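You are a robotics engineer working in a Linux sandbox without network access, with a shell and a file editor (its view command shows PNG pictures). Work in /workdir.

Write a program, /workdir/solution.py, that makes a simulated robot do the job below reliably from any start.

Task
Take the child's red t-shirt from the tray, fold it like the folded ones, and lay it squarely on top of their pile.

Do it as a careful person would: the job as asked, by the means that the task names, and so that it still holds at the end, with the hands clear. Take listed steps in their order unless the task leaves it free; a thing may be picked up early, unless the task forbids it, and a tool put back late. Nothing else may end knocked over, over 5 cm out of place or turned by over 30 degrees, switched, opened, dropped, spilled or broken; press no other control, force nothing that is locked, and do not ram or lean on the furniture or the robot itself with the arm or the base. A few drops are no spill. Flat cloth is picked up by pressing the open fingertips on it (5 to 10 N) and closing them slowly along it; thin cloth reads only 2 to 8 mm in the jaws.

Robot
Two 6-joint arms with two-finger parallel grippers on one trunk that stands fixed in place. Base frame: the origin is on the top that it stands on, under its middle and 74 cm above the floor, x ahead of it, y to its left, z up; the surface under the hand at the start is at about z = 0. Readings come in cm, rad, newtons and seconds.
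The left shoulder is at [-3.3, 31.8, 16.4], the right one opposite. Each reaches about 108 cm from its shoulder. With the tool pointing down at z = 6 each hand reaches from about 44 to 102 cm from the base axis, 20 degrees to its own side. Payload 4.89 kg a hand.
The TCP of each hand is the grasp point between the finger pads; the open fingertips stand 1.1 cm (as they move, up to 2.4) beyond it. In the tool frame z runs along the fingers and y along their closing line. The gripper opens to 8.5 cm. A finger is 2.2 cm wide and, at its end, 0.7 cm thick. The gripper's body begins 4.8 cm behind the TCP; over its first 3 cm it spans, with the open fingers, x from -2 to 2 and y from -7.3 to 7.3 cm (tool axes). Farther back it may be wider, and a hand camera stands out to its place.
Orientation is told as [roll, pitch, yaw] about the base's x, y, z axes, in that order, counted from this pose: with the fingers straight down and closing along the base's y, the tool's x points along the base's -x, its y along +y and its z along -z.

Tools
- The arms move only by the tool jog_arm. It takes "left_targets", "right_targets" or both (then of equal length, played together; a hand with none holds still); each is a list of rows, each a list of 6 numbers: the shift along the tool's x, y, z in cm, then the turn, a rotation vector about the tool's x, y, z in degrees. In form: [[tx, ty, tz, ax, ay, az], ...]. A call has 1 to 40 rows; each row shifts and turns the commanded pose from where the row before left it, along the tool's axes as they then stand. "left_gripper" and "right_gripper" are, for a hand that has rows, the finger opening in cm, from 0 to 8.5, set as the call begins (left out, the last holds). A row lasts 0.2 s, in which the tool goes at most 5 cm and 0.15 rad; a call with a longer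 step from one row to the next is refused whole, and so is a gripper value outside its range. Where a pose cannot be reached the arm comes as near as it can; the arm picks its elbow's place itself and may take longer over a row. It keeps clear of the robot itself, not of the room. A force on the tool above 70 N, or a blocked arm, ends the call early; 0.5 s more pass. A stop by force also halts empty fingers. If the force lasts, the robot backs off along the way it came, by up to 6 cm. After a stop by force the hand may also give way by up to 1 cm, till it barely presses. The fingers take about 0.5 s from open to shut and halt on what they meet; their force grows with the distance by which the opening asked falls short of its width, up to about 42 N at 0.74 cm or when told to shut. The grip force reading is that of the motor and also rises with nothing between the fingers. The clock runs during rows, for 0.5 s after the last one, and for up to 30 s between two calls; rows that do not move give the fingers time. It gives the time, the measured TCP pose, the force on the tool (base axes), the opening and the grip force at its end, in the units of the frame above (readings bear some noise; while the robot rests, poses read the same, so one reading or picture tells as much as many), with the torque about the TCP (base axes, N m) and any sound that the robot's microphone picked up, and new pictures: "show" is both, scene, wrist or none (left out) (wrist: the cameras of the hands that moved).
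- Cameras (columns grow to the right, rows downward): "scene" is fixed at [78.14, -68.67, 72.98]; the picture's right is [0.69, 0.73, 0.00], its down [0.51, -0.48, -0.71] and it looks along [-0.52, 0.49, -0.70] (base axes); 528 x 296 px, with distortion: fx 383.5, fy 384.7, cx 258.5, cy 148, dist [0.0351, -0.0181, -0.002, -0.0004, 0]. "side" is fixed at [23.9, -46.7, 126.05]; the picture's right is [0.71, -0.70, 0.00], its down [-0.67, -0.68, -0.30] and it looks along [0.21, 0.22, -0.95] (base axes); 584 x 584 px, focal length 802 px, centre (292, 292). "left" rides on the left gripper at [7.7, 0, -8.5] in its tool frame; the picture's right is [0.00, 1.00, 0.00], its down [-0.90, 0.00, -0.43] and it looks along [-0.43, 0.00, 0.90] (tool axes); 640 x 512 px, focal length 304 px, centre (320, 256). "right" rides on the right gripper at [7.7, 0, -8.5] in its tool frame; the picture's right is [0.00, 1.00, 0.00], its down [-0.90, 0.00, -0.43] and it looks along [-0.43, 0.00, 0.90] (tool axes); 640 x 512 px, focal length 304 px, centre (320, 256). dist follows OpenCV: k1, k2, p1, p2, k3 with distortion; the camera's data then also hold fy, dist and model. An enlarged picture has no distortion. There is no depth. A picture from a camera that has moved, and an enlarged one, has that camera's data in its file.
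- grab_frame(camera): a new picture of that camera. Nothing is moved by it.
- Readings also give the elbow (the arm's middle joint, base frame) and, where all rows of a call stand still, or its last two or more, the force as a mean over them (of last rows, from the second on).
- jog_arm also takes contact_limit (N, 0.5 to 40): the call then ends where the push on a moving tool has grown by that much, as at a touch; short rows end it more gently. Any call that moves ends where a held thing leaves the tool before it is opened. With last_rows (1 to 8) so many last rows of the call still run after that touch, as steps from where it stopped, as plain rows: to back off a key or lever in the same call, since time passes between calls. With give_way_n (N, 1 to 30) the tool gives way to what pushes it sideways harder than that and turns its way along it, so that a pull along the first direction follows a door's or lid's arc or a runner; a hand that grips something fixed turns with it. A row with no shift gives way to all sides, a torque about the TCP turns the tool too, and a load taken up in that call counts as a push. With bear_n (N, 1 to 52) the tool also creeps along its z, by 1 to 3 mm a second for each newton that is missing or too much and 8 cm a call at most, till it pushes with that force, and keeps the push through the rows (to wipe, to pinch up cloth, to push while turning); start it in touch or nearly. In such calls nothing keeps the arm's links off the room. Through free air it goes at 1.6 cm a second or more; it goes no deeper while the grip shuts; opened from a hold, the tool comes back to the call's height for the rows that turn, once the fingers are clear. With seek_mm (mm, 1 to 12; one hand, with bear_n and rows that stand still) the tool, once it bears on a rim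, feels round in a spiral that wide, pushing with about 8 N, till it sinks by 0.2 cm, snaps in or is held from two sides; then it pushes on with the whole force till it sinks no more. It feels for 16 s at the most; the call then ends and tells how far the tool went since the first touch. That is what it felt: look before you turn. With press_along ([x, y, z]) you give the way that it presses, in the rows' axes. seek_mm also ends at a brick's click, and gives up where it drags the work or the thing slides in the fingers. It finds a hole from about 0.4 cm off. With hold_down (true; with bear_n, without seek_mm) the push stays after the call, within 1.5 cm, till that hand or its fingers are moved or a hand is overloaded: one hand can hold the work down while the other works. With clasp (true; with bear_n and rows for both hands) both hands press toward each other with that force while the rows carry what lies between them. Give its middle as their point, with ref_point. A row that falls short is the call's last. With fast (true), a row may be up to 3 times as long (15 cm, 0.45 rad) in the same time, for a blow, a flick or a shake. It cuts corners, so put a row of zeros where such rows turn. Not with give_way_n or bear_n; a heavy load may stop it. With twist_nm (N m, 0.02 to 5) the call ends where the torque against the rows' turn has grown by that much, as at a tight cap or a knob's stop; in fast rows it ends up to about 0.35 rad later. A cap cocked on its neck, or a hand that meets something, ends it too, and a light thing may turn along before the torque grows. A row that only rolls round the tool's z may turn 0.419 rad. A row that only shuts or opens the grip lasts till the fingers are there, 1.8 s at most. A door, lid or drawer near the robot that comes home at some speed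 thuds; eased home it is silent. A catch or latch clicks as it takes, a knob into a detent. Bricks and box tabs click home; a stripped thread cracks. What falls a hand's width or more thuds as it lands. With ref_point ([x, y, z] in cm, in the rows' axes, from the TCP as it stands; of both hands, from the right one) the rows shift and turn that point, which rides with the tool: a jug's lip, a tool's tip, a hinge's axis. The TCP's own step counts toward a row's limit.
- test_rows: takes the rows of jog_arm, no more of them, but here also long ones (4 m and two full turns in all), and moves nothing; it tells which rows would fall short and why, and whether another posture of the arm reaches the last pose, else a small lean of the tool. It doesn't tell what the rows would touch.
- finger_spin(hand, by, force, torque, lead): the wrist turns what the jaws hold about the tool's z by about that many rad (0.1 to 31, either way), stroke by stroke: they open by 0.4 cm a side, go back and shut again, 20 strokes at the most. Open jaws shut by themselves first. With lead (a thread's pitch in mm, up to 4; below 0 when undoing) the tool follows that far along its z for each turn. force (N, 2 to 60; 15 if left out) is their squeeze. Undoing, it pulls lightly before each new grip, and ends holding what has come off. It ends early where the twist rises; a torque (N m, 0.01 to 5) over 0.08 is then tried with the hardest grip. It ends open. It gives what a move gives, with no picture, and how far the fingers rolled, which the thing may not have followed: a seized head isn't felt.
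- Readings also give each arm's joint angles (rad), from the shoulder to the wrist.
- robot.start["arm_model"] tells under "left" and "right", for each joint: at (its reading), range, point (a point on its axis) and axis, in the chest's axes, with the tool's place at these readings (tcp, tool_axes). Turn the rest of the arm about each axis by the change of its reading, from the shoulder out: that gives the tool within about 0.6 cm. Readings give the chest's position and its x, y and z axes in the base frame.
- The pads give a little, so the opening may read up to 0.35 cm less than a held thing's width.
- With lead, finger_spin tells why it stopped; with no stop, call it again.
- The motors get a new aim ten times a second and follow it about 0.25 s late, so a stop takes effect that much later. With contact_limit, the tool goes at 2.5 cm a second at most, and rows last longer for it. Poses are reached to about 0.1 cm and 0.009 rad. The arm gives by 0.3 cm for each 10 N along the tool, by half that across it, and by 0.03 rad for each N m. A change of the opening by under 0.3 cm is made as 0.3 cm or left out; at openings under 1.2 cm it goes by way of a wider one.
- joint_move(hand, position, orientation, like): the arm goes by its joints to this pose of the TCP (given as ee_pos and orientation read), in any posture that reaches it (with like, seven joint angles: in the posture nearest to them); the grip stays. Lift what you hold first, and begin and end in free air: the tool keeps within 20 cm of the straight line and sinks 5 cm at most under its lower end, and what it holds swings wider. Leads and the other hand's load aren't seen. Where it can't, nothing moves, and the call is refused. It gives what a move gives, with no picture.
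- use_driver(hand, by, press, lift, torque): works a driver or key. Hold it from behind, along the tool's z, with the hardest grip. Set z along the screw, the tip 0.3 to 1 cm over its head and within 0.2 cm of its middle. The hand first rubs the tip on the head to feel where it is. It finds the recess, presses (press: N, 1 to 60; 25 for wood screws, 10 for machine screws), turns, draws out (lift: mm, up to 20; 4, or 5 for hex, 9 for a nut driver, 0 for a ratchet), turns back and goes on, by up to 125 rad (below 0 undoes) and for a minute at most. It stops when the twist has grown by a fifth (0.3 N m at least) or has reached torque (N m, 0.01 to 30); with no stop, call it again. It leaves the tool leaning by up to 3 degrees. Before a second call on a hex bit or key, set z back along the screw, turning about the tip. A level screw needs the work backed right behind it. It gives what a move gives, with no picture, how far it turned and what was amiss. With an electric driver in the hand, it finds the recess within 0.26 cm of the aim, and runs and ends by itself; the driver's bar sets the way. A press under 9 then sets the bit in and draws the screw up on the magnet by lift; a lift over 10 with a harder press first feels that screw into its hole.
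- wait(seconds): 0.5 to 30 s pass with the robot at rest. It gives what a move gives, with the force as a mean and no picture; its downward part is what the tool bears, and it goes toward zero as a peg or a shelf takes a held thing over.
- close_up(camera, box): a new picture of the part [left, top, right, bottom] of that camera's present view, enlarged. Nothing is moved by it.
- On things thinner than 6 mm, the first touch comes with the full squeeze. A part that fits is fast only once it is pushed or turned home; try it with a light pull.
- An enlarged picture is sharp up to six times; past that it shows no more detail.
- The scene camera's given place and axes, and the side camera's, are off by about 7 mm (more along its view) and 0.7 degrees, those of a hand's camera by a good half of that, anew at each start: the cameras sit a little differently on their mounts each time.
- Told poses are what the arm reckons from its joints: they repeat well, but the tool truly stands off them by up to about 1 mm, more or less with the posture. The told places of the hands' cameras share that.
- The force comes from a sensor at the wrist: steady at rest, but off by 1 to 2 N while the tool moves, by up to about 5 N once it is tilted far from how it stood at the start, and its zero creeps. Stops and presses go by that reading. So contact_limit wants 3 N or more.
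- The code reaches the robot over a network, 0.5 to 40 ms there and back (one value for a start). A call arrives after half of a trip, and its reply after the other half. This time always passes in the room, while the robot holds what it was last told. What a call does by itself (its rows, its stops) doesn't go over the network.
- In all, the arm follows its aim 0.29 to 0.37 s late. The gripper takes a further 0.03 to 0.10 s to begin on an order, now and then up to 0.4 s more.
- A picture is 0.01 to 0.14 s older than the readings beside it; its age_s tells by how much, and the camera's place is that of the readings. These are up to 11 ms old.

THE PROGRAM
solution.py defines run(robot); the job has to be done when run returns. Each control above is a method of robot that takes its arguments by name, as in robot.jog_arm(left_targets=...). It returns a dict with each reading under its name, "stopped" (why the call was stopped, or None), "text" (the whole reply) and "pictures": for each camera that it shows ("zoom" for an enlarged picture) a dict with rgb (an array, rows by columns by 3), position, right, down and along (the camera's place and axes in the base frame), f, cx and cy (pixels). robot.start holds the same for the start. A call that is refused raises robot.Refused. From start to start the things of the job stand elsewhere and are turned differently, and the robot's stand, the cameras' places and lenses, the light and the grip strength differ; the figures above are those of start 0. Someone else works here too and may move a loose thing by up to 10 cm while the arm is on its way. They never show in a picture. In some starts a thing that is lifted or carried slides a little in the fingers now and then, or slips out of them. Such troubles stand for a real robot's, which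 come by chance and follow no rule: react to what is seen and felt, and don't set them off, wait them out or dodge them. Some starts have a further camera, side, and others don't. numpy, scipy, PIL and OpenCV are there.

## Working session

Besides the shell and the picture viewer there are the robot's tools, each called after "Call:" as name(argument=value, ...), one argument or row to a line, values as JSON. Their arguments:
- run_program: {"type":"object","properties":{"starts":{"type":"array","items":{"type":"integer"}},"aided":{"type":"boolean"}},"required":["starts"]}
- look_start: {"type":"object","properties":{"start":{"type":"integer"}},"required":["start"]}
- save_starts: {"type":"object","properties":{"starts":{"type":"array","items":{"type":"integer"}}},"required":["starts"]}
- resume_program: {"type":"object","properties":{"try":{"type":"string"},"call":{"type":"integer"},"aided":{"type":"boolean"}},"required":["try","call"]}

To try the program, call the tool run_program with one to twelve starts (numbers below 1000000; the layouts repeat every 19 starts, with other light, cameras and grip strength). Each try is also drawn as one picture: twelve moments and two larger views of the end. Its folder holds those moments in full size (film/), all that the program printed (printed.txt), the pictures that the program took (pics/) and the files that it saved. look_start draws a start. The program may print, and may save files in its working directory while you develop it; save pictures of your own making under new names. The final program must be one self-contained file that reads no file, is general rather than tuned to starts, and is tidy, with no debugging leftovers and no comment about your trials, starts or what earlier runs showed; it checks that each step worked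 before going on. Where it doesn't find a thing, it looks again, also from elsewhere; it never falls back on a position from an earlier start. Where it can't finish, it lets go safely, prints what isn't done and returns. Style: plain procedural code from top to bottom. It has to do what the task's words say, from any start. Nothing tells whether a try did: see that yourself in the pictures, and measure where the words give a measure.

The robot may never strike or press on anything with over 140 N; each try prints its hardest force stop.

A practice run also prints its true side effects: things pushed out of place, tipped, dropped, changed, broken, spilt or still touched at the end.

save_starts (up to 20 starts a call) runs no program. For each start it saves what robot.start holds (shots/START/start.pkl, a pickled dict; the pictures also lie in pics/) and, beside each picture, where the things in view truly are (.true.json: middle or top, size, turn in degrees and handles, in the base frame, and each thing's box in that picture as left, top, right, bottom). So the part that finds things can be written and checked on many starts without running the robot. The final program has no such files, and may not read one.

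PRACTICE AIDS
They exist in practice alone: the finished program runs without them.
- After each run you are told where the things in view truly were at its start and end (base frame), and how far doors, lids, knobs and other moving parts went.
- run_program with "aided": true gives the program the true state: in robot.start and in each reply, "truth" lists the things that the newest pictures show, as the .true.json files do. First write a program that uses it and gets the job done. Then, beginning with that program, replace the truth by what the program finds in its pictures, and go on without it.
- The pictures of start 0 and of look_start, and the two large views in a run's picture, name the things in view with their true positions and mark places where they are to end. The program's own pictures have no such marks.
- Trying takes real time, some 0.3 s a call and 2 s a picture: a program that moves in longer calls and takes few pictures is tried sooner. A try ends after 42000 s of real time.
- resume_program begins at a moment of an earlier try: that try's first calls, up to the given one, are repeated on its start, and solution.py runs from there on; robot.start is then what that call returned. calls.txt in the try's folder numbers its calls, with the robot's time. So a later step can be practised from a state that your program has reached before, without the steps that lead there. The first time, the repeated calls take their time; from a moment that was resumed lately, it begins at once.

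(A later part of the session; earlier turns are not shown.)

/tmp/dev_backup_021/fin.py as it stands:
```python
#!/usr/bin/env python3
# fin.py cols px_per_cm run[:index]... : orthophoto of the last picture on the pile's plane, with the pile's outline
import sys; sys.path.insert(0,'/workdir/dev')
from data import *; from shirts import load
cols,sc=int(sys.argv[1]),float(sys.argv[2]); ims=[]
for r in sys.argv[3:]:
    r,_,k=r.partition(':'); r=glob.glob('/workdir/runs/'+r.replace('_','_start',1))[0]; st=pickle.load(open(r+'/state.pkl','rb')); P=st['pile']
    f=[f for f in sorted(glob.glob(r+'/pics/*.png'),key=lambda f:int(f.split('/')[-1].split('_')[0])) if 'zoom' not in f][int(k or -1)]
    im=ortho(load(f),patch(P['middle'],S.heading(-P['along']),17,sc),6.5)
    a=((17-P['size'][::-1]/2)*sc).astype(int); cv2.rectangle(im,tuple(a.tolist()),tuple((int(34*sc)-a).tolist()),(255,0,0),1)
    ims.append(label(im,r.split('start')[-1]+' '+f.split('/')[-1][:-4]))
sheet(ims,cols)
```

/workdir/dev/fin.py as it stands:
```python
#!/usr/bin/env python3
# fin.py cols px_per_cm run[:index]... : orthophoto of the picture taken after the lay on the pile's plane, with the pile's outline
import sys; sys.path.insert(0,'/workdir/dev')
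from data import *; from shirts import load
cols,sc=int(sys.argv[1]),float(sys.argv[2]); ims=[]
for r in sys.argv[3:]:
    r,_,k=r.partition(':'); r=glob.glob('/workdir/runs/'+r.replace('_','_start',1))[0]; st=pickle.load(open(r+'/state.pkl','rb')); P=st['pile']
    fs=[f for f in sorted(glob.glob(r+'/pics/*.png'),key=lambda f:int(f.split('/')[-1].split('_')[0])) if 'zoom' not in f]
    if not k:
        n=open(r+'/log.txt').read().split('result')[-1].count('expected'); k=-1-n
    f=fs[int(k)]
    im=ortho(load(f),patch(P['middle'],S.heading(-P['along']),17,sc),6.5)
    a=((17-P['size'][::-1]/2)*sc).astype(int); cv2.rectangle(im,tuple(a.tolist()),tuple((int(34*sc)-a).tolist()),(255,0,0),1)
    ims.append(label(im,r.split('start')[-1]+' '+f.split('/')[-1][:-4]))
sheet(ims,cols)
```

```bash
cd /workdir; for s in 589 592 598; do echo == $s; grep -v "option\|folding\|apart\|neck\| board " runs/037_start$s/log.txt | cut -c1-200; done
```

```text
== 589
 13.9   37    calibrate left [0. 0.] 0.95
 31.2   74    calibrate right [ 0.2 -0.2] 0.69
 44.1  103    pile (array([53.1, 36. ]), array([22.3 , 18.15]), np.float64(-5.0))
 46.8  643    planned 13.4
 46.8  643 pass sleeves 1 [[50.9, -29.0], [59.7, -47.6]] sleeves 1 [68. -2.] -5
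 82.9  692    hover left 107 [0.1 0.1 0.3]
 95.6  992    pinch [('left', 0.4, [50.9, -29.1, 3.1], 0), ('right', 0.4, [59.7, -47.6, 3.1], 0)]
 98.4 1066    FAULT ['left']
102.8 1174    openings [0.0, 0.4]
103.6 1192 Trying again, because the cloth slipped from the fingers.
113.6 1403    planned 18.1
113.6 1403 pass sleeves 1 [[43.9, -31.1], [63.0, -46.0]] sleeves 1 [68. -2.] -5
146.9 1458    hover left 115 [0.2 0.4 0.5]
158.6 1823    pinch [('left', 0.0, [43.9, -31.2, 5.6], 0), ('right', 0.71, [63.1, -46.0, 3.5], 0)]
158.6 1823 Trying again, because the pinch missed the cloth.
164.8 1937    planned 14.1
164.8 1937 pass sleeves 1 [[44.5, -29.4], [62.4, -47.5]] sleeves 1 [68. -2.] -5
172.4 1952    hover left 108 [0.5 0.5 0.6]
184.1 2183    pinch [('left', 0.0, [44.5, -29.5, 5.6], 0), ('right', 0.71, [62.5, -47.5, 3.4], 0)]
184.1 2183 Trying again, because the pinch missed the cloth.
190.0 2269    planned 13.2
190.0 2269 pass sleeves 1 [[45.4, -28.5], [62.8, -48.3]] sleeves 1 [68. -2.] -5
198.3 2282    hover left 103 [0.3 0.5 0.6]
206.2 2377    pinch [('left', 0.0, [45.4, -28.6, 5.6], 0), ('right', 0.68, [62.8, -48.4, 3.1], 0)]
206.2 2377 Trying again, because the pinch missed the cloth.
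212.0 2450    planned 12.8
212.0 2450 pass sleeves 1 [[46.5, -27.9], [63.2, -48.8]] sleeves 1 [68. -2.] -5
225.0 2474    hover left 107 [0.3 0.4 0.7]
232.7 2574    pinch [('left', 0.0, [46.6, -28.0, 5.6], 0), ('right', 0.59, [63.2, -48.9, 3.1], 0)]
232.7 2574 Trying again, because the pinch missed the cloth.
238.6 2649    planned 12.5
238.6 2649 pass sleeves 1 [[47.3, -27.2], [63.1, -49.5]] sleeves 1 [68. -2.] -5
247.2 2664    hover left 108 [0.3 0.4 0.5]
255.1 2768    pinch [('left', 0.0, [47.4, -27.3, 5.6], 1), ('right', 0.47, [63.2, -49.6, 3.0], 0)]
255.1 2768 Trying again, because the pinch missed the cloth.
260.7 2830    planned 12.5
260.7 2830 pass sleeves 1 [[48.2, -26.8], [63.2, -50.0]] sleeves 1 [68. -2.] -5
269.6 2845    hover left 105 [0.2 0.4 0.4]
276.7 2906    pinch [('left', 0.0, [48.3, -26.9, 5.6], 0), ('right', 0.47, [63.2, -50.0, 3.0], 0)]
276.7 2906 Trying again, because the pinch missed the cloth.
282.6 2979    planned 12.5
282.6 2979 pass sleeves 1 [[49.5, -26.4], [63.2, -50.7]] sleeves 1 [68. -2.] -5
291.7 2997    hover left 102 [0.2 0.3 0.5]
298.0 3033    pinch [('left', 0.0, [49.5, -26.5, 5.6], 0), ('right', 0.0, [63.2, -50.8, 5.5], 1)]
298.0 3033 Trying again, because the pinch missed the cloth.
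304.0 3068    planned 12.5
304.0 3068 pass sleeves 1 [[51.3, -25.5], [65.0, -50.1]] sleeves 1 [68. -2.] -5
312.1 3084    hover left 100 [0.2 0.3 0.5]
318.6 3110    pinch [('left', 0.0, [51.2, -25.5, 5.6], 0), ('right', 0.0, [65.1, -50.2, 5.5], 1)]
318.6 3110 Trying again, because the pinch missed the cloth.
324.6 3138    planned 12.6
324.6 3138 pass sleeves 1 [[52.6, -24.6], [66.8, -49.3]] sleeves 1 [68. -2.] -5
333.6 3155    hover left 100 [0.3 0.4 0.5]
340.0 3183    pinch [('left', 0.0, [52.6, -24.7, 5.6], 0), ('right', 0.0, [66.8, -49.5, 5.6], 1)]
340.0 3183 Trying again, because the pinch missed the cloth.
345.5 3224    planned 12.6
345.5 3224 pass sleeves 1 [[54.1, -24.1], [68.5, -48.6]] sleeves 1 [68. -2.] -5
354.9 3240    hover left 102 [0.2 0.4 0.6]
361.9 3284    pinch [('left', 0.0, [54.1, -24.3, 5.6], 1), ('right', 0.0, [68.5, -48.6, 4.8], 0)]
361.9 3284 Trying again, because the pinch missed the cloth.
367.1 3329    planned 12.6
367.1 3329 pass sleeves 1 [[55.7, -23.4], [68.8, -49.1]] sleeves 1 [68. -2.] -5
375.4 3342    hover left 96 [0.2 0.3 0.5]
381.9 3382    pinch [('left', 0.0, [55.7, -23.5, 5.6], 0), ('right', 0.0, [68.9, -49.2, 5.5], 1)]
381.9 3382 Trying again, because the pinch missed the cloth.
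387.7 3408 Traceback (most recent call last):
  File "solution.py", line 1634, in run
    fold_and_stack(shirt)
    ~~~~~~~~~~~~~~^^^^^^^
  File "solution.py", line 1606, in fold_and_stack
    shirt, body = spread_shirt(shirt)
                  ~~~~~~~~~~~~^^^^^^^
  File "solution.py", line 1433, in spread_shirt
    raise Setback("the shirt would not lie flat")
<run_path>.Setback: the shirt would not lie flat

== 592
 14.8   32    calibrate left [-0.1  0.1] 0.9
 31.9   66    calibrate right [ 0.  -0.3] 0.75
 57.9  130    pile (array([-13.8,  50.6]), array([22.55, 18.65]), np.float64(54.0))
 62.0  612    planned 105.4
 62.0  612 pass sleeves 1 [[31.2, 2.5], [49.8, -4.4]] relay -1 [-34.  16.] -105
104.2  666    hover left 119 [0.  0.2 0.3]
113.1  797    pinch [('left', 0.4, [31.3, 2.5, 3.1], 0), ('right', 0.36, [49.9, -4.4, 3.0], 0)]
134.0 1406    planned 93.2
134.0 1406 pass sleeves 1 [[-55.1, 20.8], [-14.9, 9.6]] sleeves -1 [-42.  24.] 125
161.7 1455    hover left 120 [0.1 0.1 0.3]
170.2 1586    pinch [('left', 0.4, [-15.0, 9.5, 2.7], 0), ('right', 0.29, [-55.1, 20.9, 2.4], 0)]
184.4 1939    planned 91.2
184.4 1939 pass hem 1 [[-18.7, 9.0], [-42.5, -1.9]] hem 1 [-22.   4.] -45
191.9 1954    hover left 96 [0.  0.2 0.2]
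199.9 2052    pinch [('left', 0.32, [-18.8, 8.8, 2.6], 1), ('right', 0.4, [-42.2, -2.3, 2.8], 15)]
199.9 2052    FAULT ['right']
206.5 2146    openings [0.32, 0.0]
214.8 2260 Trying again, because the cloth slipped from the fingers.
235.3 2520 Traceback (most recent call last):
  File "solution.py", line 1634, in run
    fold_and_stack(shirt)
    ~~~~~~~~~~~~~~^^^^^^^
  File "solution.py", line 1606, in fold_and_stack
    shirt, body = spread_shirt(shirt)
                  ~~~~~~~~~~~~^^^^^^^
  File "solution.py", line 1430, in spread_shirt
    shirt, site = make_pass(shirt, kind, grips, side)
                  ~~~~~~~~~^^^^^^^^^^^^^^^^^^^^^^^^^^
  File "solution.py", line 1392, in make_pass
    ways, site = plan_pass(kind, grips, span, side)
                 ~~~~~~~~~^^^^^^^^^^^^^^^^^^^^^^^^^
  File "solution.py", line 1008, in plan_pass
    raise Setback("the hands have no way to spread the shirt from where it lies")
<run_path>.Setback: the hands have no way to spread the shirt from where it lies

== 598
 14.3   29    calibrate left [-0.6 -0.2] 0.93
 31.4   61    calibrate right [0.  0.2] 0.71
 44.2   92    pile (array([51.7, 35. ]), array([22.3 , 18.15]), np.float64(4.0))
 46.6  671    planned 22.5
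 46.6  671 pass sleeves 1 [[43.7, -30.2], [56.9, -44.9]] sleeves 1 [68. -2.] 5
 87.0  737    hover left 112 [0.1 0.2 0.2]
 94.9  920    pinch [('left', 0.44, [43.8, -30.3, 3.1], 1), ('right', 0.4, [57.3, -45.4, 3.2], 15)]
112.7 1321    planned 10.9
112.7 1321 pass hem 1 [[45.3, -16.5], [44.2, 10.3]] hem -1 [22.  6.] 165
120.3 1335    hover left 103 [0.1 0.2 0.3]
129.2 1434    pinch [('left', 0.36, [44.3, 10.2, 2.7], 1), ('right', 0.36, [45.2, -16.4, 2.6], 0)]
143.5 1661    flat? [44.1 32.5] [2.9 4. ] [-1.6 -1.4] 0.6 1403.625
143.5 1663 fold [ 47.9 -18.9] [52.2 -2.1] ['left'] 1.0
152.9 1683    hover left 92 [0.2 0.5 0.5]
158.8 1784    pinch [('left', 0.36, [47.9, -18.8, 2.8], 0)]
167.9 1932    sides 1 sleeve 8.7 -14.9/7.9 -20.1/7.8 -19.5/7.8 -16.2/8.1 -16.3/9.6 -16.2/13.3 -16.1/13.0 v 0.2 43.6
167.9 1933 fold [22.3 -7.9] [22.8  2.1] ['left'] 1.2
171.5 1940    hover left 107 [0.1 0.1 0.2]
177.3 2012    pinch [('left', 0.28, [22.4, -7.9, 2.6], 0)]
185.0 2089    sides 1 hem 8.7 -14.9/7.8 -20.2/7.8 -19.4/7.9 -16.3/8.1 -16.2/8.0 -16.1/7.9 -15.9/7.9 v 0.2 43.6
185.0 2090 fold [53.6 16.9] [48.9 -2.5] ['left'] 1.0
188.4 2099    hover left 106 [0.1 0.2 0.3]
195.2 2171    pinch [('left', 0.44, [53.7, 16.8, 2.8], 1)]
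203.9 2269    sides -1 sleeve 8.8 -8.1/7.9 -8.0/7.9 -8.2/7.8 -8.2/8.0 -11.0/8.1 -15.0/7.9 -11.0/7.8 v 0.1 43.5
203.9 2270 fold [30.6 16.9] [25.3  8.6] ['left'] 1.2
207.0 2276    hover left 94 [0.2 0.2 0.2]
212.7 2324    pinch [('left', 0.32, [30.6, 16.9, 2.7], 0)]
220.5 2401    sides -1 hem 9.2 -8.0/7.9 -8.1/7.9 -8.2/7.8 -8.4/8.0 -8.5/8.0 -8.5/7.9 -8.6/7.9 v -0.0 43.8
220.5 2402    collar 6.5 10.5
231.9 2424    hover left 102 [0.1 0.2 0.5]
240.3 2530    pinch [('left', 0.48, [61.9, 3.2, 2.8], 0), ('right', 0.4, [58.9, -9.4, 2.9], 0)]
251.7 2697    box 23.5 17.0 -6.9/8.0 -8.4/8.2 -8.4/8.3 -8.4/8.3 -8.3/8.2 -8.3/8.4 -8.4/8.4 v -12.5 11.2
255.2 2704    pile (array([51.5, 35. ]), array([22.55, 18.15]), np.float64(5.0))
255.2 2709 carry 6.2 [23.5 17. ]
264.0 2725    hover left 102 [0.1 0.1 0.3]
276.4 2937    pinch [('left', 0.8, [39.6, 8.2, 3.3], 0), ('right', 0.88, [36.6, -4.8, 3.3], 0)]
276.4 2937    FAULT ['left']
283.8 3079    openings [0.0, 0.84]
291.5 3219 Trying again, because the cloth slipped from the fingers.
308.8 3473    result -37.7/-27.7 -39.3/-24.2 -40.6/-22.4 -40.6/-23.0 -40.8/-22.0 -40.1/-26.6 -39.3/-31.3 v -36.4 -14.8
308.8 3474    box 19.1 17.5 -3.1/7.2 -6.5/8.3 -8.0/9.5 -9.4/10.6 -10.1/9.5 -10.0/8.1 -7.6/7.8 v -10.6 8.8
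308.8 3475 carry 1.3 [19.1 17.5]
315.2 3487    hover left 97 [0.1 0.2 0.5]
324.2 3666    pinch [('left', 0.36, [31.8, 10.1, 3.0], 0), ('right', 0.64, [38.9, -1.7, 3.5], 0)]
342.6 4007    result -5.9/6.9 -8.2/11.4 -9.0/13.7 -9.3/11.6 -9.8/10.3 -11.4/8.8 -11.0/7.3 v -14.5 8.1
342.6 4007    box 22.7 20.5 -2.6/6.2 -9.1/11.2 -10.1/11.7 -10.3/10.4 -10.3/9.7 -11.1/7.4 -11.3/3.4 v -12.9 10.1
342.6 4007 Starting over, because the folded shirt is not of the others' size.
353.0 4035    planned 14.1
353.0 4035 pass sleeves 1 [[41.6, 45.6], [59.2, 25.0]] sleeves 1 [68. -2.] 5
371.4 4065    hover left 99 [0.2 0.3 0.5]
383.0 4391    pinch [('left', 0.4, [41.7, 45.7, 3.5], 1), ('right', 0.28, [59.4, 25.0, 5.4], 0)]
391.4 4584    STOP stopped in row 4 (right hand): the held thing left the tool; the commanded pose is now the measured one
391.4 4584 Trying again, because the cloth slipped from the fingers.
405.2 4882    planned 13.7
405.2 4882 pass sleeves 1 [[39.3, 51.3], [42.8, 22.1]] sleeves 1 [68. -2.] 5
414.6 4896    hover left 98 [0.1 0.3 0.3]
427.3 5170    pinch [('left', 0.48, [39.2, 51.4, 2.6], 0), ('right', 0.32, [42.9, 22.1, 2.6], 0)]
435.3 5341    STOP stopped in row 4 (right hand): the held thing left the tool; the commanded pose is now the measured one
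435.3 5341 Trying again, because the left hand did not get where it was to go (stopped in row 4 (right hand): the held thing left the tool; the commanded pose is now the measured one).
447.4 5459    planned 20.3
447.4 5459 pass sleeves 1 [[33.1, 28.3], [41.5, 52.6]] sleeves -1 [ 32. -20.] -90
460.0 5474    hover left 120 [0.1 0.2 0.4]
472.3 5645    pinch [('left', 0.64, [41.6, 52.6, 3.1], 0), ('right', 0.4, [33.1, 28.4, 2.6], 1)]
493.0 5845    planned 12.2
493.0 5845 pass hem 1 [[16.0, 8.6], [44.1, 8.4]] hem -1 [22.  6.] 165
504.7 5859    hover left 106 [0.1 0.2 0.4]
517.0 5970    pinch [('left', 0.36, [44.0, 8.3, 2.7], 0), ('right', 0.44, [16.2, 8.7, 2.6], 0)]
536.0 6133    flat? [43.2 32. ] [5.7 2.5] [-1.  -1.6] 0.6 1352.75
536.0 6139    planned 17.8
536.0 6139 pass sleeves -1 [[53.9, 14.8], [44.1, -21.0]] sleeves -1 [ 32. -20.] -90
553.7 6159    hover left 100 [0.1 0.2 0.2]
561.4 6216    pinch [('left', 0.48, [53.9, 14.8, 3.0], 0), ('right', 0.36, [44.1, -21.0, 2.6], 0)]
579.9 6392    planned 12.1
579.9 6392 pass hem 1 [[17.5, 5.8], [45.6, 5.1]] hem -1 [22.  6.] 165
591.1 6406    hover left 106 [0.1 0.1 0.1]
603.4 6502    pinch [('left', 0.52, [45.5, 5.1, 2.6], 0), ('right', 0.4, [17.6, 5.9, 2.7], 1)]
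622.4 6650    flat? [43.6 32. ] [5.  4.6] [-1.8 -1.9] 0.7 1379.375
622.4 6651 fold [ 44.2 -19.9] [49.   0.8] ['right'] 1.0
634.1 6670    hover right 98 [0.1 0.1 0.3]
640.0 6715    pinch [('right', 0.48, [44.3, -19.8, 2.9], 1)]
648.4 6794    sides 1 sleeve 8.7 -15.0/8.5 -19.9/8.7 -18.1/8.7 -15.8/9.0 -15.8/10.2 -15.7/14.2 -15.5/13.0 v 0.0 43.3
648.4 6795 fold [22.4 -8.9] [22.9  1.2] ['right'] 1.2
651.4 6800    hover right 107 [0.1 0.2 0.3]
657.4 6835    pinch [('right', 0.24, [22.4, -8.9, 2.6], 0)]
664.9 6875    sides 1 hem 8.7 -14.5/8.3 -19.7/8.8 -18.1/9.3 -15.8/9.6 -15.8/10.1 -15.7/9.3 -15.4/9.5 v 0.0 43.4
664.9 6875 fold [53.5 16.9] [48.8 -3.1] ['right'] 1.0
672.0 6884    hover right 100 [0.2 0.2 0.3]
682.5 6975    pinch [('right', 0.44, [53.6, 16.9, 2.8], 0)]
691.0 7054    sides -1 sleeve 8.4 -8.2/8.2 -8.3/8.7 -8.3/9.1 -8.7/9.6 -11.2/10.0 -14.9/9.6 -11.0/9.6 v -0.1 43.5
691.0 7055 fold [29.4 17.3] [24.7  6.7] ['right'] 1.2
693.9 7060    hover right 95 [0.1 0.1 0.1]
699.5 7102    pinch [('right', 0.32, [29.4, 17.3, 2.6], 0)]
706.6 7155    sides -1 hem 8.3 -8.1/8.1 -8.2/8.8 -8.4/9.0 -8.2/9.5 -8.1/9.9 -7.9/9.7 -7.2/9.2 v 0.1 44.0
706.6 7155    collar 6.6 8.7
718.8 7174    hover left 100 [0.2 0.3 0.5]
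727.3 7253    pinch [('left', 0.24, [61.1, 3.2, 2.8], 0), ('right', 0.4, [58.6, -9.8, 2.8], 0)]
739.0 7370    box 23.5 17.0 -7.6/7.9 -7.8/7.9 -8.5/8.5 -8.7/8.8 -9.1/8.6 -9.1/8.7 -8.7/8.2 v -12.2 11.6
742.6 7375    pile (array([52.6, 34.7]), array([22.55, 18.15]), np.float64(13.0))
742.6 7379 carry 7.5 [23.5 17. ]
750.2 7388    hover left 103 [0.1 0.2 0.2]
759.4 7505    pinch [('left', 0.88, [38.1, 8.3, 3.4], 0), ('right', 0.8, [36.0, -4.9, 3.3], 0)]
778.5 7805    result -9.6/7.9 -9.8/8.9 -9.5/8.8 -9.3/8.6 -9.0/8.5 -8.9/8.7 -8.8/8.8 v -11.8 11.3
778.5 7805    box 22.8 18.0 -9.3/8.3 -9.3/9.3 -9.1/9.1 -9.0/8.9 -8.8/8.7 -8.6/8.9 -8.6/8.9 v -11.8 11.3
```

View /workdir/runs/037_start589/film.png

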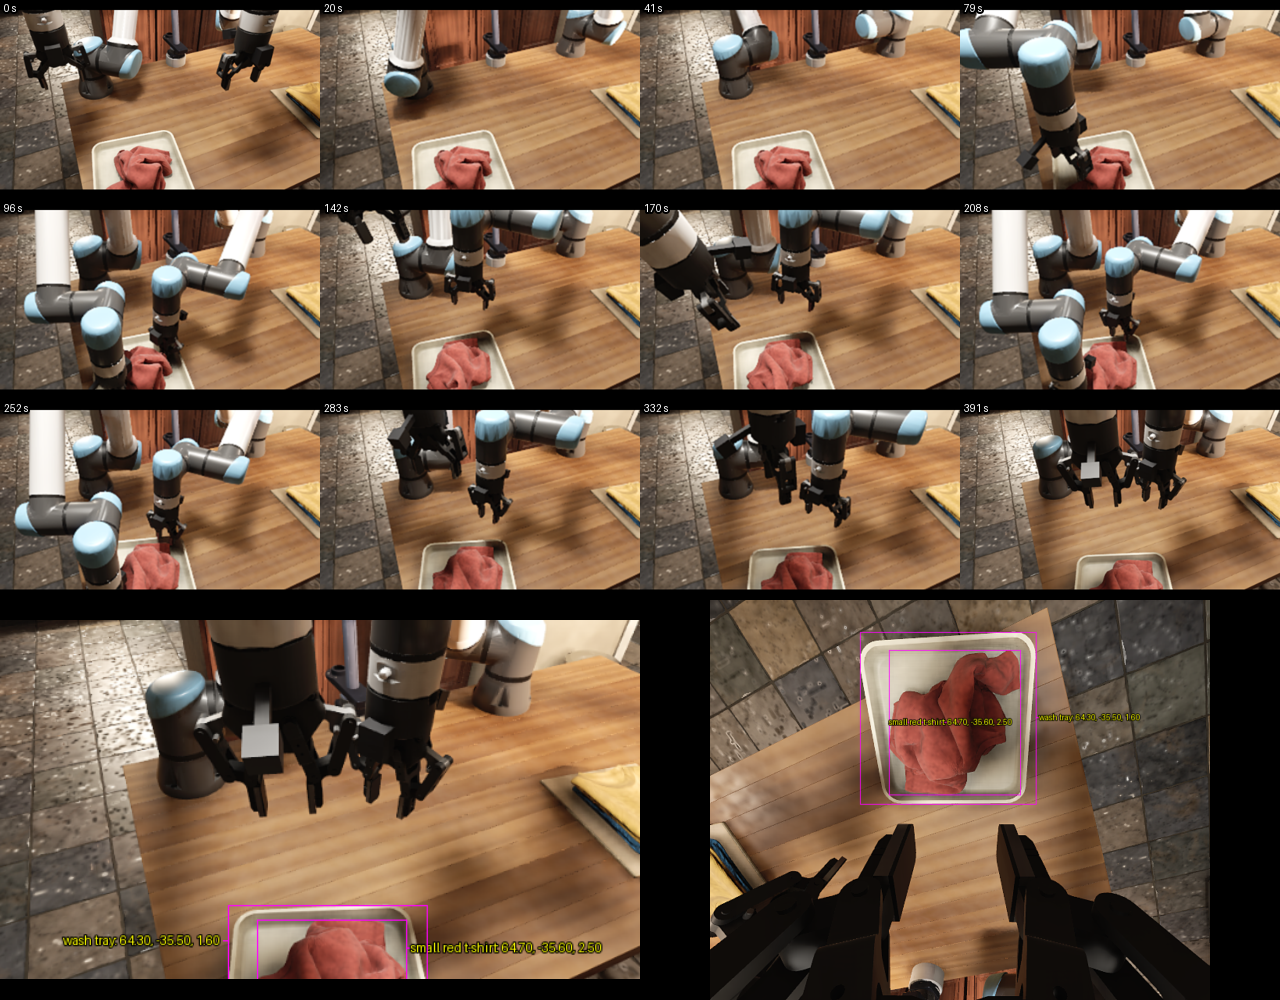

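View /workdir/runs/037_start592/film.png

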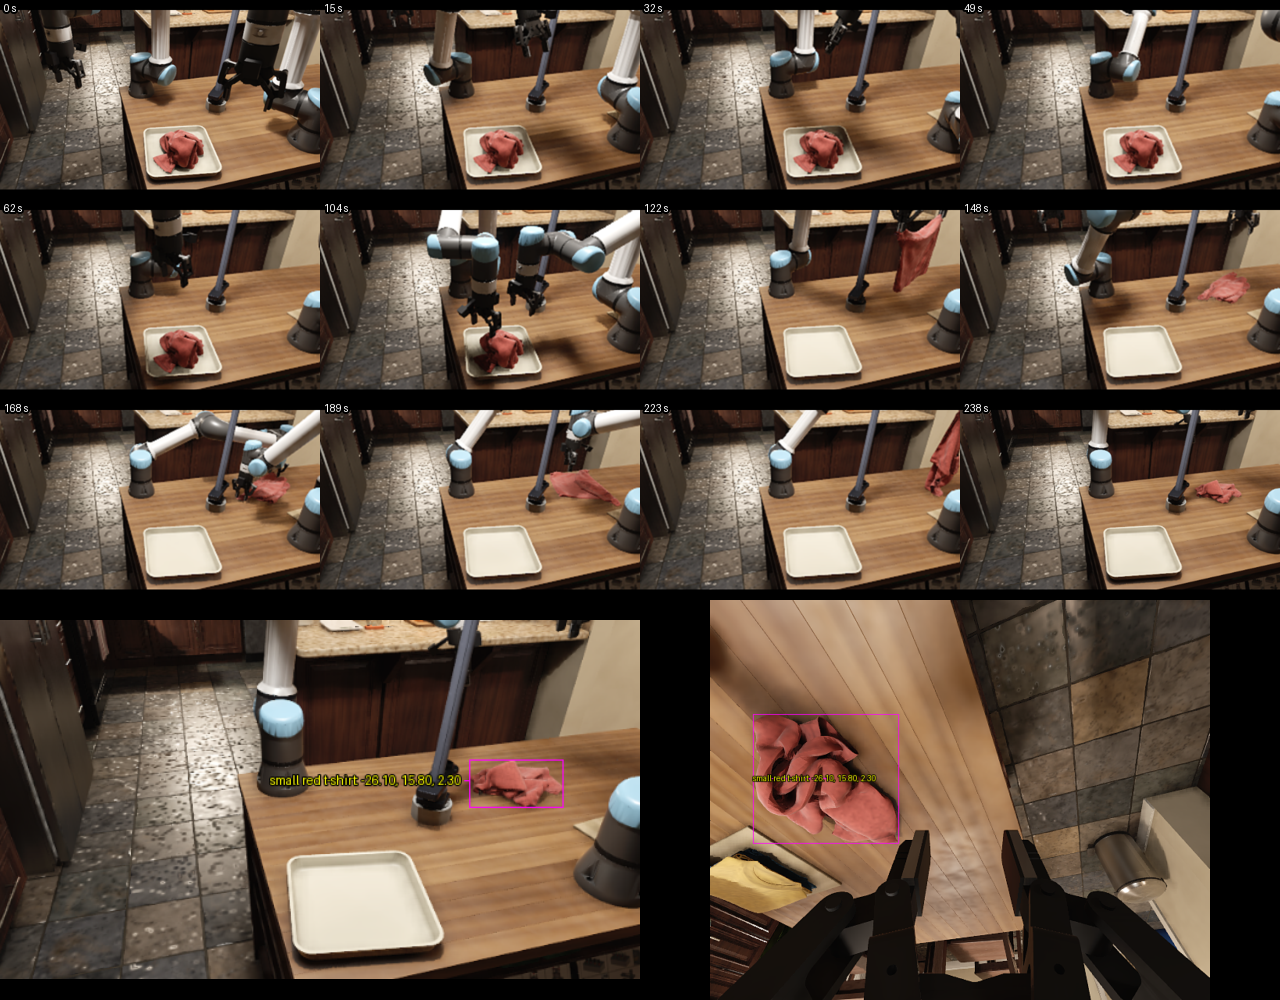

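```bash
cd /workdir; for s in 590 593 599; do echo == $s; grep -v "option\|folding\|apart\|neck\| board \|hover\|planned" runs/037_start$s/log.txt | cut -c1-170; done; ls runs/037_start590/keep | head -4; python dev/fin.py 4 12 037_590 037_593 037_598 037_599
```

```text
== 590
 14.1   33    calibrate left [-0.1  0. ] 0.94
 31.1   68    calibrate right [-0.1 -0.1] 0.68
 43.9   98    pile (array([51.8, 26.9]), array([22.05, 18.15]), np.float64(4.0))
 46.5  694 pass sleeves 1 [[48.4, -29.5], [59.1, -45.9]] sleeves 1 [38.  8.] 75
 95.9  996    pinch [('left', 0.4, [48.4, -29.5, 3.0], 0), ('right', 0.4, [59.1, -45.9, 3.0], 0)]
116.1 1410 pass hem 1 [[43.4, -17.7], [17.8, -7.6]] hem 1 [58. -6.] 0
140.2 1617    pinch [('left', 0.45, [43.4, -17.7, 2.6], 0), ('right', 0.32, [17.9, -7.6, 2.7], 0)]
140.2 1617    FAULT ['left', 'right']
146.8 1780    openings [0.0, 0.0]
154.9 1799 Trying again, because the cloth slipped from the fingers.
161.1 1820 pass hem 1 [[28.0, -15.7], [10.3, -17.6]] hem 1 [58. -6.] 0
192.4 2085    pinch [('left', 0.29, [28.0, -15.7, 2.5], 0), ('right', 0.35, [10.4, -16.9, 2.8], 15)]
207.8 2283 pass hem 1 [[58.8, 2.3], [58.3, -14.6]] hem 1 [58. -6.] 0
239.7 2462    pinch [('left', 0.29, [58.8, 2.3, 2.5], 0), ('right', 0.29, [57.8, -14.7, 2.8], 15)]
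257.5 2704 pass hem 1 [[58.1, 1.3], [57.6, -15.0]] hem 1 [58. -6.] 0
296.2 2891    pinch [('left', 0.32, [58.1, 1.3, 2.5], 0), ('right', 0.4, [58.2, -15.1, 2.6], 15)]
312.2 3079 pass sleeves 1 [[18.4, -12.2], [58.6, 0.5]] sleeves -1 [16.  2.] 145
335.1 3244    pinch [('left', 0.29, [58.6, 0.5, 2.6], 0), ('right', 0.4, [18.5, -12.2, 2.7], 1)]
348.8 3405 pass hem 1 [[36.6, 4.1], [24.0, -14.9]] hem 1 [58. -6.] 0
370.5 3601    pinch [('left', 0.4, [36.7, 4.1, 2.6], 0), ('right', 0.4, [24.1, -14.9, 2.6], 1)]
384.2 3805 pass hem 1 [[58.6, 5.5], [59.3, -16.8]] hem 1 [58. -6.] 0
399.6 3884    pinch [('left', 0.32, [58.6, 5.5, 2.6], 0), ('right', 0.32, [59.3, -16.8, 2.6], 0)]
414.9 4066    flat? [37.9 28.5] [ 9.8 10.1] [-2.4  0.8] 1.8 1124.0625
414.9 4069 pass hem 1 [[33.8, 14.4], [57.8, 5.5]] hem 1 [58. -6.] 0
435.3 4328    pinch [('left', 0.4, [33.8, 14.4, 2.6], 1), ('right', 0.29, [57.7, 5.5, 2.8], 0)]
451.3 4583    flat? [42.7 31. ] [0.3 3.3] [-1.3 -1.6] 1.1 1237.6875
451.3 4588 pass sleeves 1 [[30.5, -23.7], [25.2, 7.2]] sleeves -1 [16.  2.] 145
474.9 4866    pinch [('left', 0.45, [25.2, 7.2, 2.8], 0), ('right', 0.67, [30.6, -23.7, 2.9], 0)]
493.3 5165 pass hem 1 [[44.9, -5.0], [27.7, -27.0]] hem 1 [58. -6.] 0
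510.0 5277    pinch [('left', 0.32, [44.8, -5.0, 2.6], 0), ('right', 0.29, [27.8, -26.9, 2.8], 0)]
524.1 5426    flat? [43.6 32. ] [4.  3.2] [-1.7 -1.6] 0.4 1368.125
524.1 5427 fold [31.9 11.9] [31.7 -6.4] ['right'] 1.0
539.7 5475    pinch [('right', 0.4, [31.9, 11.9, 2.7], 0)]
548.1 5543    sides 1 sleeve 8.7 -15.1/8.4 -19.4/8.4 -18.7/8.1 -16.2/9.3 -15.7/13.1 -15.2/15.8 -14.9/6.8 v 0.7 43.7
548.1 5543 fold [52.6  8. ] [55.8 -3.3] ['right'] 1.2
557.1 5580    pinch [('right', 0.29, [52.6, 8.0, 2.6], 0)]
564.9 5621    sides 1 hem 8.7 -15.2/8.5 -19.5/8.5 -18.6/8.1 -16.0/8.0 -15.8/7.7 -15.1/7.4 -14.7/7.6 v 0.6 43.8
564.9 5621 fold [ 29.7 -23.9] [28.8 -5. ] ['right'] 1.0
574.0 5666    pinch [('right', 0.4, [29.8, -23.8, 2.8], 0)]
583.5 5736    sides -1 sleeve 8.5 -7.7/8.3 -7.7/8.3 -7.7/8.3 -8.2/8.3 -11.0/8.0 -13.7/7.5 -6.4/7.4 v 0.7 43.0
583.5 5736 fold [ 54.4 -18.8] [ 56.3 -10. ] ['right'] 1.2
592.1 5767    pinch [('right', 0.35, [54.4, -18.8, 2.8], 0)]
599.6 5811    sides -1 hem 9.2 -7.7/8.3 -7.6/8.4 -7.6/8.4 -7.6/8.2 -7.8/8.0 -8.5/7.3 -8.4/6.9 v 0.6 43.4
599.6 5812    collar 6.6 6.5
620.0 5907    pinch [('left', 0.35, [19.6, 0.1, 2.8], 0), ('right', 0.32, [19.8, -13.2, 2.8], 1)]
631.4 6042    box 22.1 16.0 -7.7/7.8 -8.0/7.8 -8.0/8.0 -8.0/8.0 -8.0/8.0 -8.2/7.8 -8.2/7.8 v -11.6 10.7
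633.9 6048    pile (array([51.8, 26.8]), array([22.3 , 18.15]), np.float64(6.0))
633.9 6055    slide [ 0.  -0.7] -125.5
633.9 6055       drag left [ 13.1 -11.1] lean 29 bearing 0 lag 0.0 flip 1 share 0.60 room 1.7
649.5 6084    press left [ 0.03  0.   -0.08] [-3.5, 0.9, 14.8]
653.7 6103    slid [ 0.33 -0.2  -0.04] [6.1, -3.3, 16.6]
658.5 6118       expected [40.3 27.9] -33.8
658.5 6118    slide [12.4 -0.5] -96.7
658.5 6119       drag left [-13.1  11.1] lean 29 bearing -14 lag 0.0 flip 1 share 0.94 room 1.7
667.4 6142    press left [-0.01  0.05 -0.04] [-0.8, -2.3, 16.7]
674.0 6161    slid [-0.    0.12 -0.05] [-2.2, 6.9, 15.5]
678.6 6171       expected [55.5 21.3] -92.7
678.6 6171    slide [-4.5  6.2] -37.4
678.6 6171       drag left [ 13.1 -11.1] lean 29 bearing 0 lag 0.0 flip 1 share 1.00 room 1.7
687.5 6186    press left [-0.01 -0.09 -0.08] [-4.3, 3.6, 16.8]
691.4 6196    slid [ 0.12 -0.18 -0.05] [0.1, -6.2, 14.9]
695.9 6206       expected [51.3 28.5] -118.3
695.9 6206    slide [ 0.8 -1.8] -7.8
695.9 6206       drag left [-13.1  11.1] lean 29 bearing 0 lag 0.0 flip 1 share 1.00 room 1.7
706.2 6221    press left [ 0.02  0.   -0.07] [-1.8, -0.2, 13.2]
707.5 6224    slid [ 0.01  0.25 -0.07] [-1.4, 7.2, 14.9]
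712.0 6232       expected [51.9 26.6] -123.3
712.0 6232    slide [-0.2 -0.1] -1.4
713.4 6235    pile (array([51.7, 27. ]), array([22.3 , 18.15]), np.float64(-121.0))
713.4 6237 carry 22.4 [22.1 16. ]
732.3 6334    pinch [('left', 0.64, [41.9, -0.2, 3.5], 0), ('right', 0.64, [41.8, -12.4, 3.4], 0)]
751.6 6616    result -9.5/10.4 -9.7/10.0 -8.9/9.6 -8.5/9.4 -8.4/8.9 -8.4/8.1 -8.0/7.5 v -11.4 10.3
751.6 6616    box 20.9 18.5 -10.0/10.3 -9.8/10.0 -9.3/9.2 -9.0/8.9 -9.2/8.3 -9.3/7.4 -9.0/6.7 v -10.6 10.5
751.6 6616    slide [-0.2  0.7] 124.1
751.6 6616       drag left [-13.1  11.1] lean 29 bearing 0 lag 0.0 flip 1 share 0.60 room 1.7
766.8 6644    press left [-0.    0.04 -0.05] [-2.7, -0.1, 15.1]
771.1 6663    slid [ 0.35  0.02 -0.06] [9.0, 0.9, 17.8]
775.6 6678       expected [41.2 30.9] -87.0
775.6 6678    slide [10.9 -4. ] 93.2
775.6 6678       drag left [ 13.1 -11.1] lean 29 bearing 0 lag 0.0 flip 1 share 0.88 room 1.7
786.1 6700    press left [ 0.03 -0.02 -0.05] [-3.6, 2.5, 17.6]
792.4 6725    slid [-0.09 -0.28 -0.05] [-7.3, -3.5, 14.0]
797.0 6743       expected [56.5 30.3] -33.5
797.0 6743    slide [-5.8 -2.7] 39.9
797.0 6743       drag left [-13.1  11.1] lean 29 bearing -14 lag 0.0 flip 1 share 1.00 room 1.7
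806.0 6761    press left [ 0.03  0.08 -0.07] [-1.3, -1.2, 14.0]
809.8 6776    slid [ 0.3   0.12 -0.04] [5.5, 4.9, 16.6]
814.4 6790       expected [50.  25.6] -7.6
814.4 6790    slide [1.9 2.2] 11.9
814.4 6790       drag right [ 13.1 -11.1] lean 29 bearing 0 lag 0.0 flip 1 share 1.00 room 1.7
830.9 6818    press right [-0.   -0.05 -0.04] [-3.4, -2.3, 15.0]
832.4 6824    slid [ 0.1  -0.09 -0.03] [-2.1, -5.7, 14.1]
837.0 6839       expected [52.  27.8] 0.5
837.0 6839    slide [-0.5 -0.1] 1.0
== 593
 14.0   31    calibrate left [-0.5 -0.6] 0.98
 31.2   62    calibrate right [ 0.1 -0.6] 0.92
 44.4   95    pile (array([52.1, 15.5]), array([22.3, 18.4]), np.float64(23.0))
 47.4  745 pass sleeves 1 [[51.1, -41.9], [64.7, -56.5]] sleeves 1 [44. -6.] 30
 99.5 1136    pinch [('left', 0.41, [50.7, -41.5, 3.0], 15), ('right', 0.44, [64.7, -56.5, 3.1], 0)]
117.7 1477 pass hem 1 [[28.9, -28.5], [16.3, -3.9]] hem -1 [18. -4.] 145
137.6 1737    pinch [('left', 0.44, [16.4, -4.0, 2.6], 0), ('right', 0.32, [28.9, -28.5, 2.7], 0)]
154.8 2056    flat? [43.6 32.5] [5.4 5. ] [-1.8 -2.3] 0.9 1416.0
154.8 2057 fold [ 28.7 -35.3] [ 40.7 -17.9] ['right'] 7.2
169.7 2119    pinch [('right', 0.44, [29.4, -35.6, 2.9], 15)]
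178.1 2216    sides 1 sleeve 8.8 -15.9/8.0 -21.9/8.0 -16.5/8.0 -16.2/8.2 -16.3/9.8 -16.2/13.4 -15.6/12.3 v 0.1 43.2
178.1 2216 fold [ 13.7 -17.6] [17.  -8.9] ['left'] 4.2
197.4 2276    pinch [('left', 0.27, [13.7, -17.6, 2.6], 0)]
204.8 2331    sides 1 hem 8.8 -15.8/8.2 -21.7/7.9 -17.3/8.0 -16.2/8.1 -16.3/8.2 -16.0/7.9 -15.5/8.2 v 0.0 43.2
204.8 2332 fold [53.5 -5.7] [ 40.9 -23.9] ['left'] 1.0
218.2 2470    pinch [('left', 0.48, [53.5, -5.8, 2.8], 0)]
218.2 2470    FAULT ['left']
222.6 2518    openings [0.0, 8.52]
225.0 2530 Trying again, because the cloth slipped from the fingers.
230.8 2582    sides -1 sleeve 8.9 -15.6/8.1 -21.3/8.0 -16.4/7.9 -16.1/8.2 -16.0/8.2 -16.1/7.9 -15.9/8.3 v -0.1 43.1
230.8 2582 fold [52.4 -4.7] [ 41.2 -23.4] ['left'] 1.0
240.0 2654    pinch [('left', 0.41, [52.4, -4.8, 2.8], 0)]
248.5 2760    sides -1 sleeve 8.9 -8.6/7.9 -8.7/8.0 -8.5/7.9 -8.3/8.3 -11.1/8.3 -14.7/7.9 -11.0/8.2 v -0.3 43.0
248.5 2761 fold [29.4  3. ] [21.7 -2.7] ['left'] 1.2
257.9 2829    pinch [('left', 0.27, [29.4, 2.9, 2.6], 0)]
266.2 2887    sides -1 hem 9.2 -8.5/7.9 -8.6/8.0 -8.6/8.0 -8.5/8.3 -9.0/8.2 -9.0/7.8 -8.5/8.0 v -0.2 43.2
266.2 2888    collar 6.7 8.0
289.4 3094    pinch [('left', 0.44, [53.7, -20.5, 2.8], 0), ('right', 0.68, [46.3, -31.5, 2.9], 0)]
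289.4 3094    FAULT ['right']
294.2 3171    openings [0.44, 0.0]
297.6 3238 Trying again, because the cloth slipped from the fingers.
308.3 3373    collar 2.1 176.3
321.0 3468    pinch [('left', 0.32, [55.0, -17.8, 2.8], 15), ('right', 0.44, [52.6, -23.0, 2.7], 30)]
333.6 3672    box 23.6 17.5 -4.0/3.3 -3.6/4.3 -8.4/8.8 -8.7/8.7 -8.7/8.6 -9.6/8.2 -9.1/7.1 v -15.1 9.0
336.6 3679    pile (array([52. , 15.7]), array([22.55, 18.15]), np.float64(23.0))
336.6 3682 carry 0.0 [23.6 17.5]
357.3 3930    pinch [('left', 0.71, [36.1, -4.9, 3.2], 0), ('right', 0.71, [29.8, -17.2, 3.5], 0)]
375.3 4273    result -6.7/5.6 -10.1/6.3 -11.0/9.6 -11.0/9.6 -10.6/9.1 -9.9/8.3 -9.8/7.6 v -12.6 11.0
375.3 4273    box 23.5 18.5 -5.5/7.1 -8.8/7.7 -9.9/10.8 -9.8/10.7 -9.5/10.2 -8.9/9.2 -8.9/8.3 v -12.0 11.7
375.3 4275 carry 0.0 [23.5 18.5]
393.4 4586    pinch [('left', 0.8, [57.6, 25.4, 8.2], 0), ('right', 0.56, [64.2, 12.0, 8.1], 1)]
407.8 4876    result -9.3/7.9 -11.1/8.5 -11.1/10.2 -10.1/10.2 -9.2/10.0 -8.9/9.1 -8.5/8.2 v -12.7 11.1
407.8 4876    box 23.4 19.0 -9.0/8.9 -10.4/9.2 -10.5/10.6 -9.6/10.3 -9.3/9.9 -9.2/8.9 -7.6/7.4 v -12.1 11.8
407.8 4876 Traceback (most recent call last):
  File "solution.py", line 1634, in run
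    fold_and_stack(shirt)
    ~~~~~~~~~~~~~~^^^^^^^
  File "solution.py", line 1611, in fold_and_stack
    deliver(shirt, box)
    ~~~~~~~^^^^^^^^^^^^
  File "solution.py", line 1583, in deliver
    put_on_pile(shirt, box)
    ~~~~~~~~~~~^^^^^^^^^^^^
  File "solution.py", line 1574, in put_on_pile
    raise Setback("it lies on the pile, but is not quite of the others' size")
<run_path>.Setback: it lies on the pile, but is not quite of the others' size

411.0 4882 Not done: laying the shirt neatly on the pile, because it lies on the pile, but is not quite of the others' size.
== 599
 14.2   34    calibrate left [0.3 1. ] 0.93
 31.8   68    calibrate right [ 0.  -0.5] 0.63
 44.7   97    pile (array([44.1, 34.2]), array([22.55, 18.65]), np.float64(1.0))
 47.0  693 pass sleeves 1 [[36.3, -27.6], [48.0, -43.4]] sleeves 1 [36. 12.] 80
 97.2 1000    pinch [('left', 0.4, [36.2, -27.6, 3.1], 0), ('right', 0.4, [48.0, -43.4, 3.0], 0)]
102.3 1161    FAULT ['left', 'right']
106.3 1232    openings [0.0, 0.0]
107.5 1235 Trying again, because the cloth slipped from the fingers.
113.9 1255 pass sleeves 1 [[21.2, -13.0], [49.7, -34.3]] sleeves 1 [36. 12.] 80
135.8 1488    pinch [('left', 0.4, [21.2, -13.0, 2.6], 0), ('right', 0.44, [49.8, -34.3, 3.1], 0)]
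148.6 1759 pass hem 1 [[45.1, -16.9], [19.5, -12.4]] hem 1 [54. -2.] 0
168.2 1934    pinch [('left', 0.32, [45.0, -17.0, 2.6], 0), ('right', 0.44, [19.7, -12.4, 2.6], 0)]
184.6 2221    flat? [44.6 33. ] [2.6 2.8] [-3.3 -3.2] 1.4 1404.0
184.6 2222 fold [21.7 15.1] [21.1 -0.1] ['right'] 1.0
202.6 2286    pinch [('right', 0.4, [21.7, 15.2, 2.7], 0)]
210.9 2368    sides 1 sleeve 9.0 -15.9/7.6 -19.1/7.9 -18.1/7.9 -16.6/8.2 -16.6/9.5 -16.3/12.2 -15.9/13.4 v 0.5 43.6
210.9 2368 fold [52.1 10.4] [52.1  2.7] ['right'] 1.2
222.7 2438    pinch [('right', 0.28, [52.1, 10.4, 2.6], 0)]
231.1 2506    sides 1 hem 9.0 -16.2/7.3 -19.0/7.8 -17.7/8.3 -16.5/8.8 -16.5/9.1 -16.2/8.5 -16.0/8.0 v 0.7 44.0
231.1 2507 fold [ 25.4 -18.5] [26.7 -0.8] ['right'] 1.0
241.8 2607    pinch [('right', 0.4, [25.5, -18.5, 2.8], 0)]
250.8 2707    sides -1 sleeve 9.2 -7.2/7.3 -7.8/8.0 -8.1/8.4 -8.7/8.8 -10.8/9.2 -15.2/8.6 -11.3/8.2 v 0.5 43.7
250.8 2708 fold [ 47.9 -15.5] [52.3 -6.8] ['right'] 1.2
260.1 2796    pinch [('right', 0.32, [47.9, -15.6, 2.6], 0)]
267.5 2853    sides -1 hem 9.1 -7.4/7.4 -7.9/8.1 -8.4/8.3 -8.7/8.8 -9.5/9.0 -9.8/8.5 -9.6/8.1 v 0.5 44.4
267.5 2854    collar 5.8 24.8
289.0 2975    pinch [('left', 0.36, [14.5, 4.8, 2.8], 0), ('right', 0.28, [13.9, -7.3, 2.8], 15)]
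300.0 3125    box 23.9 18.5 -5.9/7.5 -8.5/9.0 -9.2/9.4 -9.4/9.7 -9.4/9.7 -9.1/9.3 -8.8/9.5 v -12.7 11.3
302.9 3131    pile (array([44. , 34.6]), array([22.8 , 18.65]), np.float64(1.0))
306.8 3141    slide [-6.1 -2.5] -96.9
306.8 3141       drag right [ 13.1 -11.1] lean 29 bearing 0 lag 0.0 flip 1 share 0.79 room 1.7
321.4 3173    press right [ 0.02  0.06 -0.07] [-2.0, 0.7, 13.5]
326.5 3196    slid [ 0.32 -0.05 -0.04] [8.5, -2.4, 13.0]
332.8 3216       expected [31.  34.3] -48.4
332.8 3216    slide [ 9.1 -1.4] -58.0
332.8 3216       drag left [-13.1  11.1] lean 29 bearing 0 lag 0.0 flip 1 share 0.91 room 1.7
347.9 3250    press left [ 0.05  0.01 -0.05] [0.3, -4.0, 16.3]
352.6 3270    slid [ 0.01  0.2  -0.05] [-3.0, 4.2, 15.8]
357.5 3284       expected [40.2 30.9] -81.6
357.5 3284    slide [-2.5  1.5] -19.9
357.5 3284       drag left [ 13.1 -11.1] lean 29 bearing 0 lag 0.0 flip 1 share 1.00 room 1.7
367.1 3306    press left [-0.01 -0.03  0.  ] [-4.0, 3.5, 19.4]
368.9 3314    slid [ 0.35 -0.22  0.04] [5.2, -5.0, 14.1]
373.8 3328       expected [37.  33.7] -93.9
373.8 3328    slide [ 0.8 -1.3] -6.2
373.8 3330    pile (array([36.6, 33.9]), array([22.8, 18.4]), np.float64(-91.0))
373.8 3332 carry 10.3 [23.9 18.5]
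397.4 3558    pinch [('left', 0.84, [38.2, 6.3, 3.1], 1), ('right', 0.68, [36.8, -8.5, 3.2], 0)]
417.3 3921    result -9.6/8.9 -9.5/9.7 -9.0/9.8 -8.9/10.1 -9.1/9.9 -8.8/9.2 -8.5/9.0 v -12.4 11.1
417.3 3921    box 23.2 19.0 -9.7/8.8 -9.7/9.5 -9.2/9.5 -9.2/9.8 -9.5/9.5 -9.2/8.8 -9.0/8.5 v -12.2 11.3
417.3 3921    slide [6.9 1.3] 90.7
417.3 3921       drag left [13.1 11.1] lean 29 bearing 0 lag 0.0 flip 1 share 0.79 room 1.7
434.2 3962    press left [ 0.04 -0.04 -0.02] [-5.8, 2.8, 19.0]
439.3 3995    slid [ 0.09 -0.3  -0.02] [-0.2, -7.6, 15.0]
444.1 4016       expected [42.6 43.4] -53.4
444.1 4016    slide [ 1.6 -8.1] 54.0
444.1 4016       drag left [-13.1  11.1] lean 29 bearing 0 lag 0.0 flip 1 share 0.80 room 1.7
452.1 4035    press left [-0.03 -0.   -0.05] [-0.7, -4.1, 16.8]
454.5 4047    slid [ 0.21  0.46 -0.03] [5.7, 6.5, 14.0]
459.3 4066       expected [37.3 33.8] -34.9
459.3 4066    slide [5.6 0.8] 30.8
459.3 4067       drag left [ 13.1 -11.1] lean 29 bearing 0 lag 0.0 flip 1 share 1.00 room 1.7
469.4 4092    press left [-0.01 -0.08 -0.04] [-5.8, 3.9, 22.1]
472.9 4121    slid [-0.08 -0.24 -0.03] [-6.3, -2.7, 16.0]
478.0 4151       expected [45.6 36.6] -8.7
478.0 4151    slide [-1.3 -1.5] 9.5
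478.0 4152       drag left [-13.1  11.1] lean 29 bearing -29 lag 0.0 flip 1 share 1.00 room 1.7
486.4 4176    press left [ 0.    0.07 -0.04] [0.3, -3.4, 15.4]
487.8 4183    slid [ 0.22  0.27 -0.04] [5.4, 5.3, 12.5]
492.6 4207       expected [43.9 34.9] -3.6
492.6 4207    slide [0.2 0.5] 1.6
004_left.jpg
004_left.json
007_left.jpg
007_left.json
```

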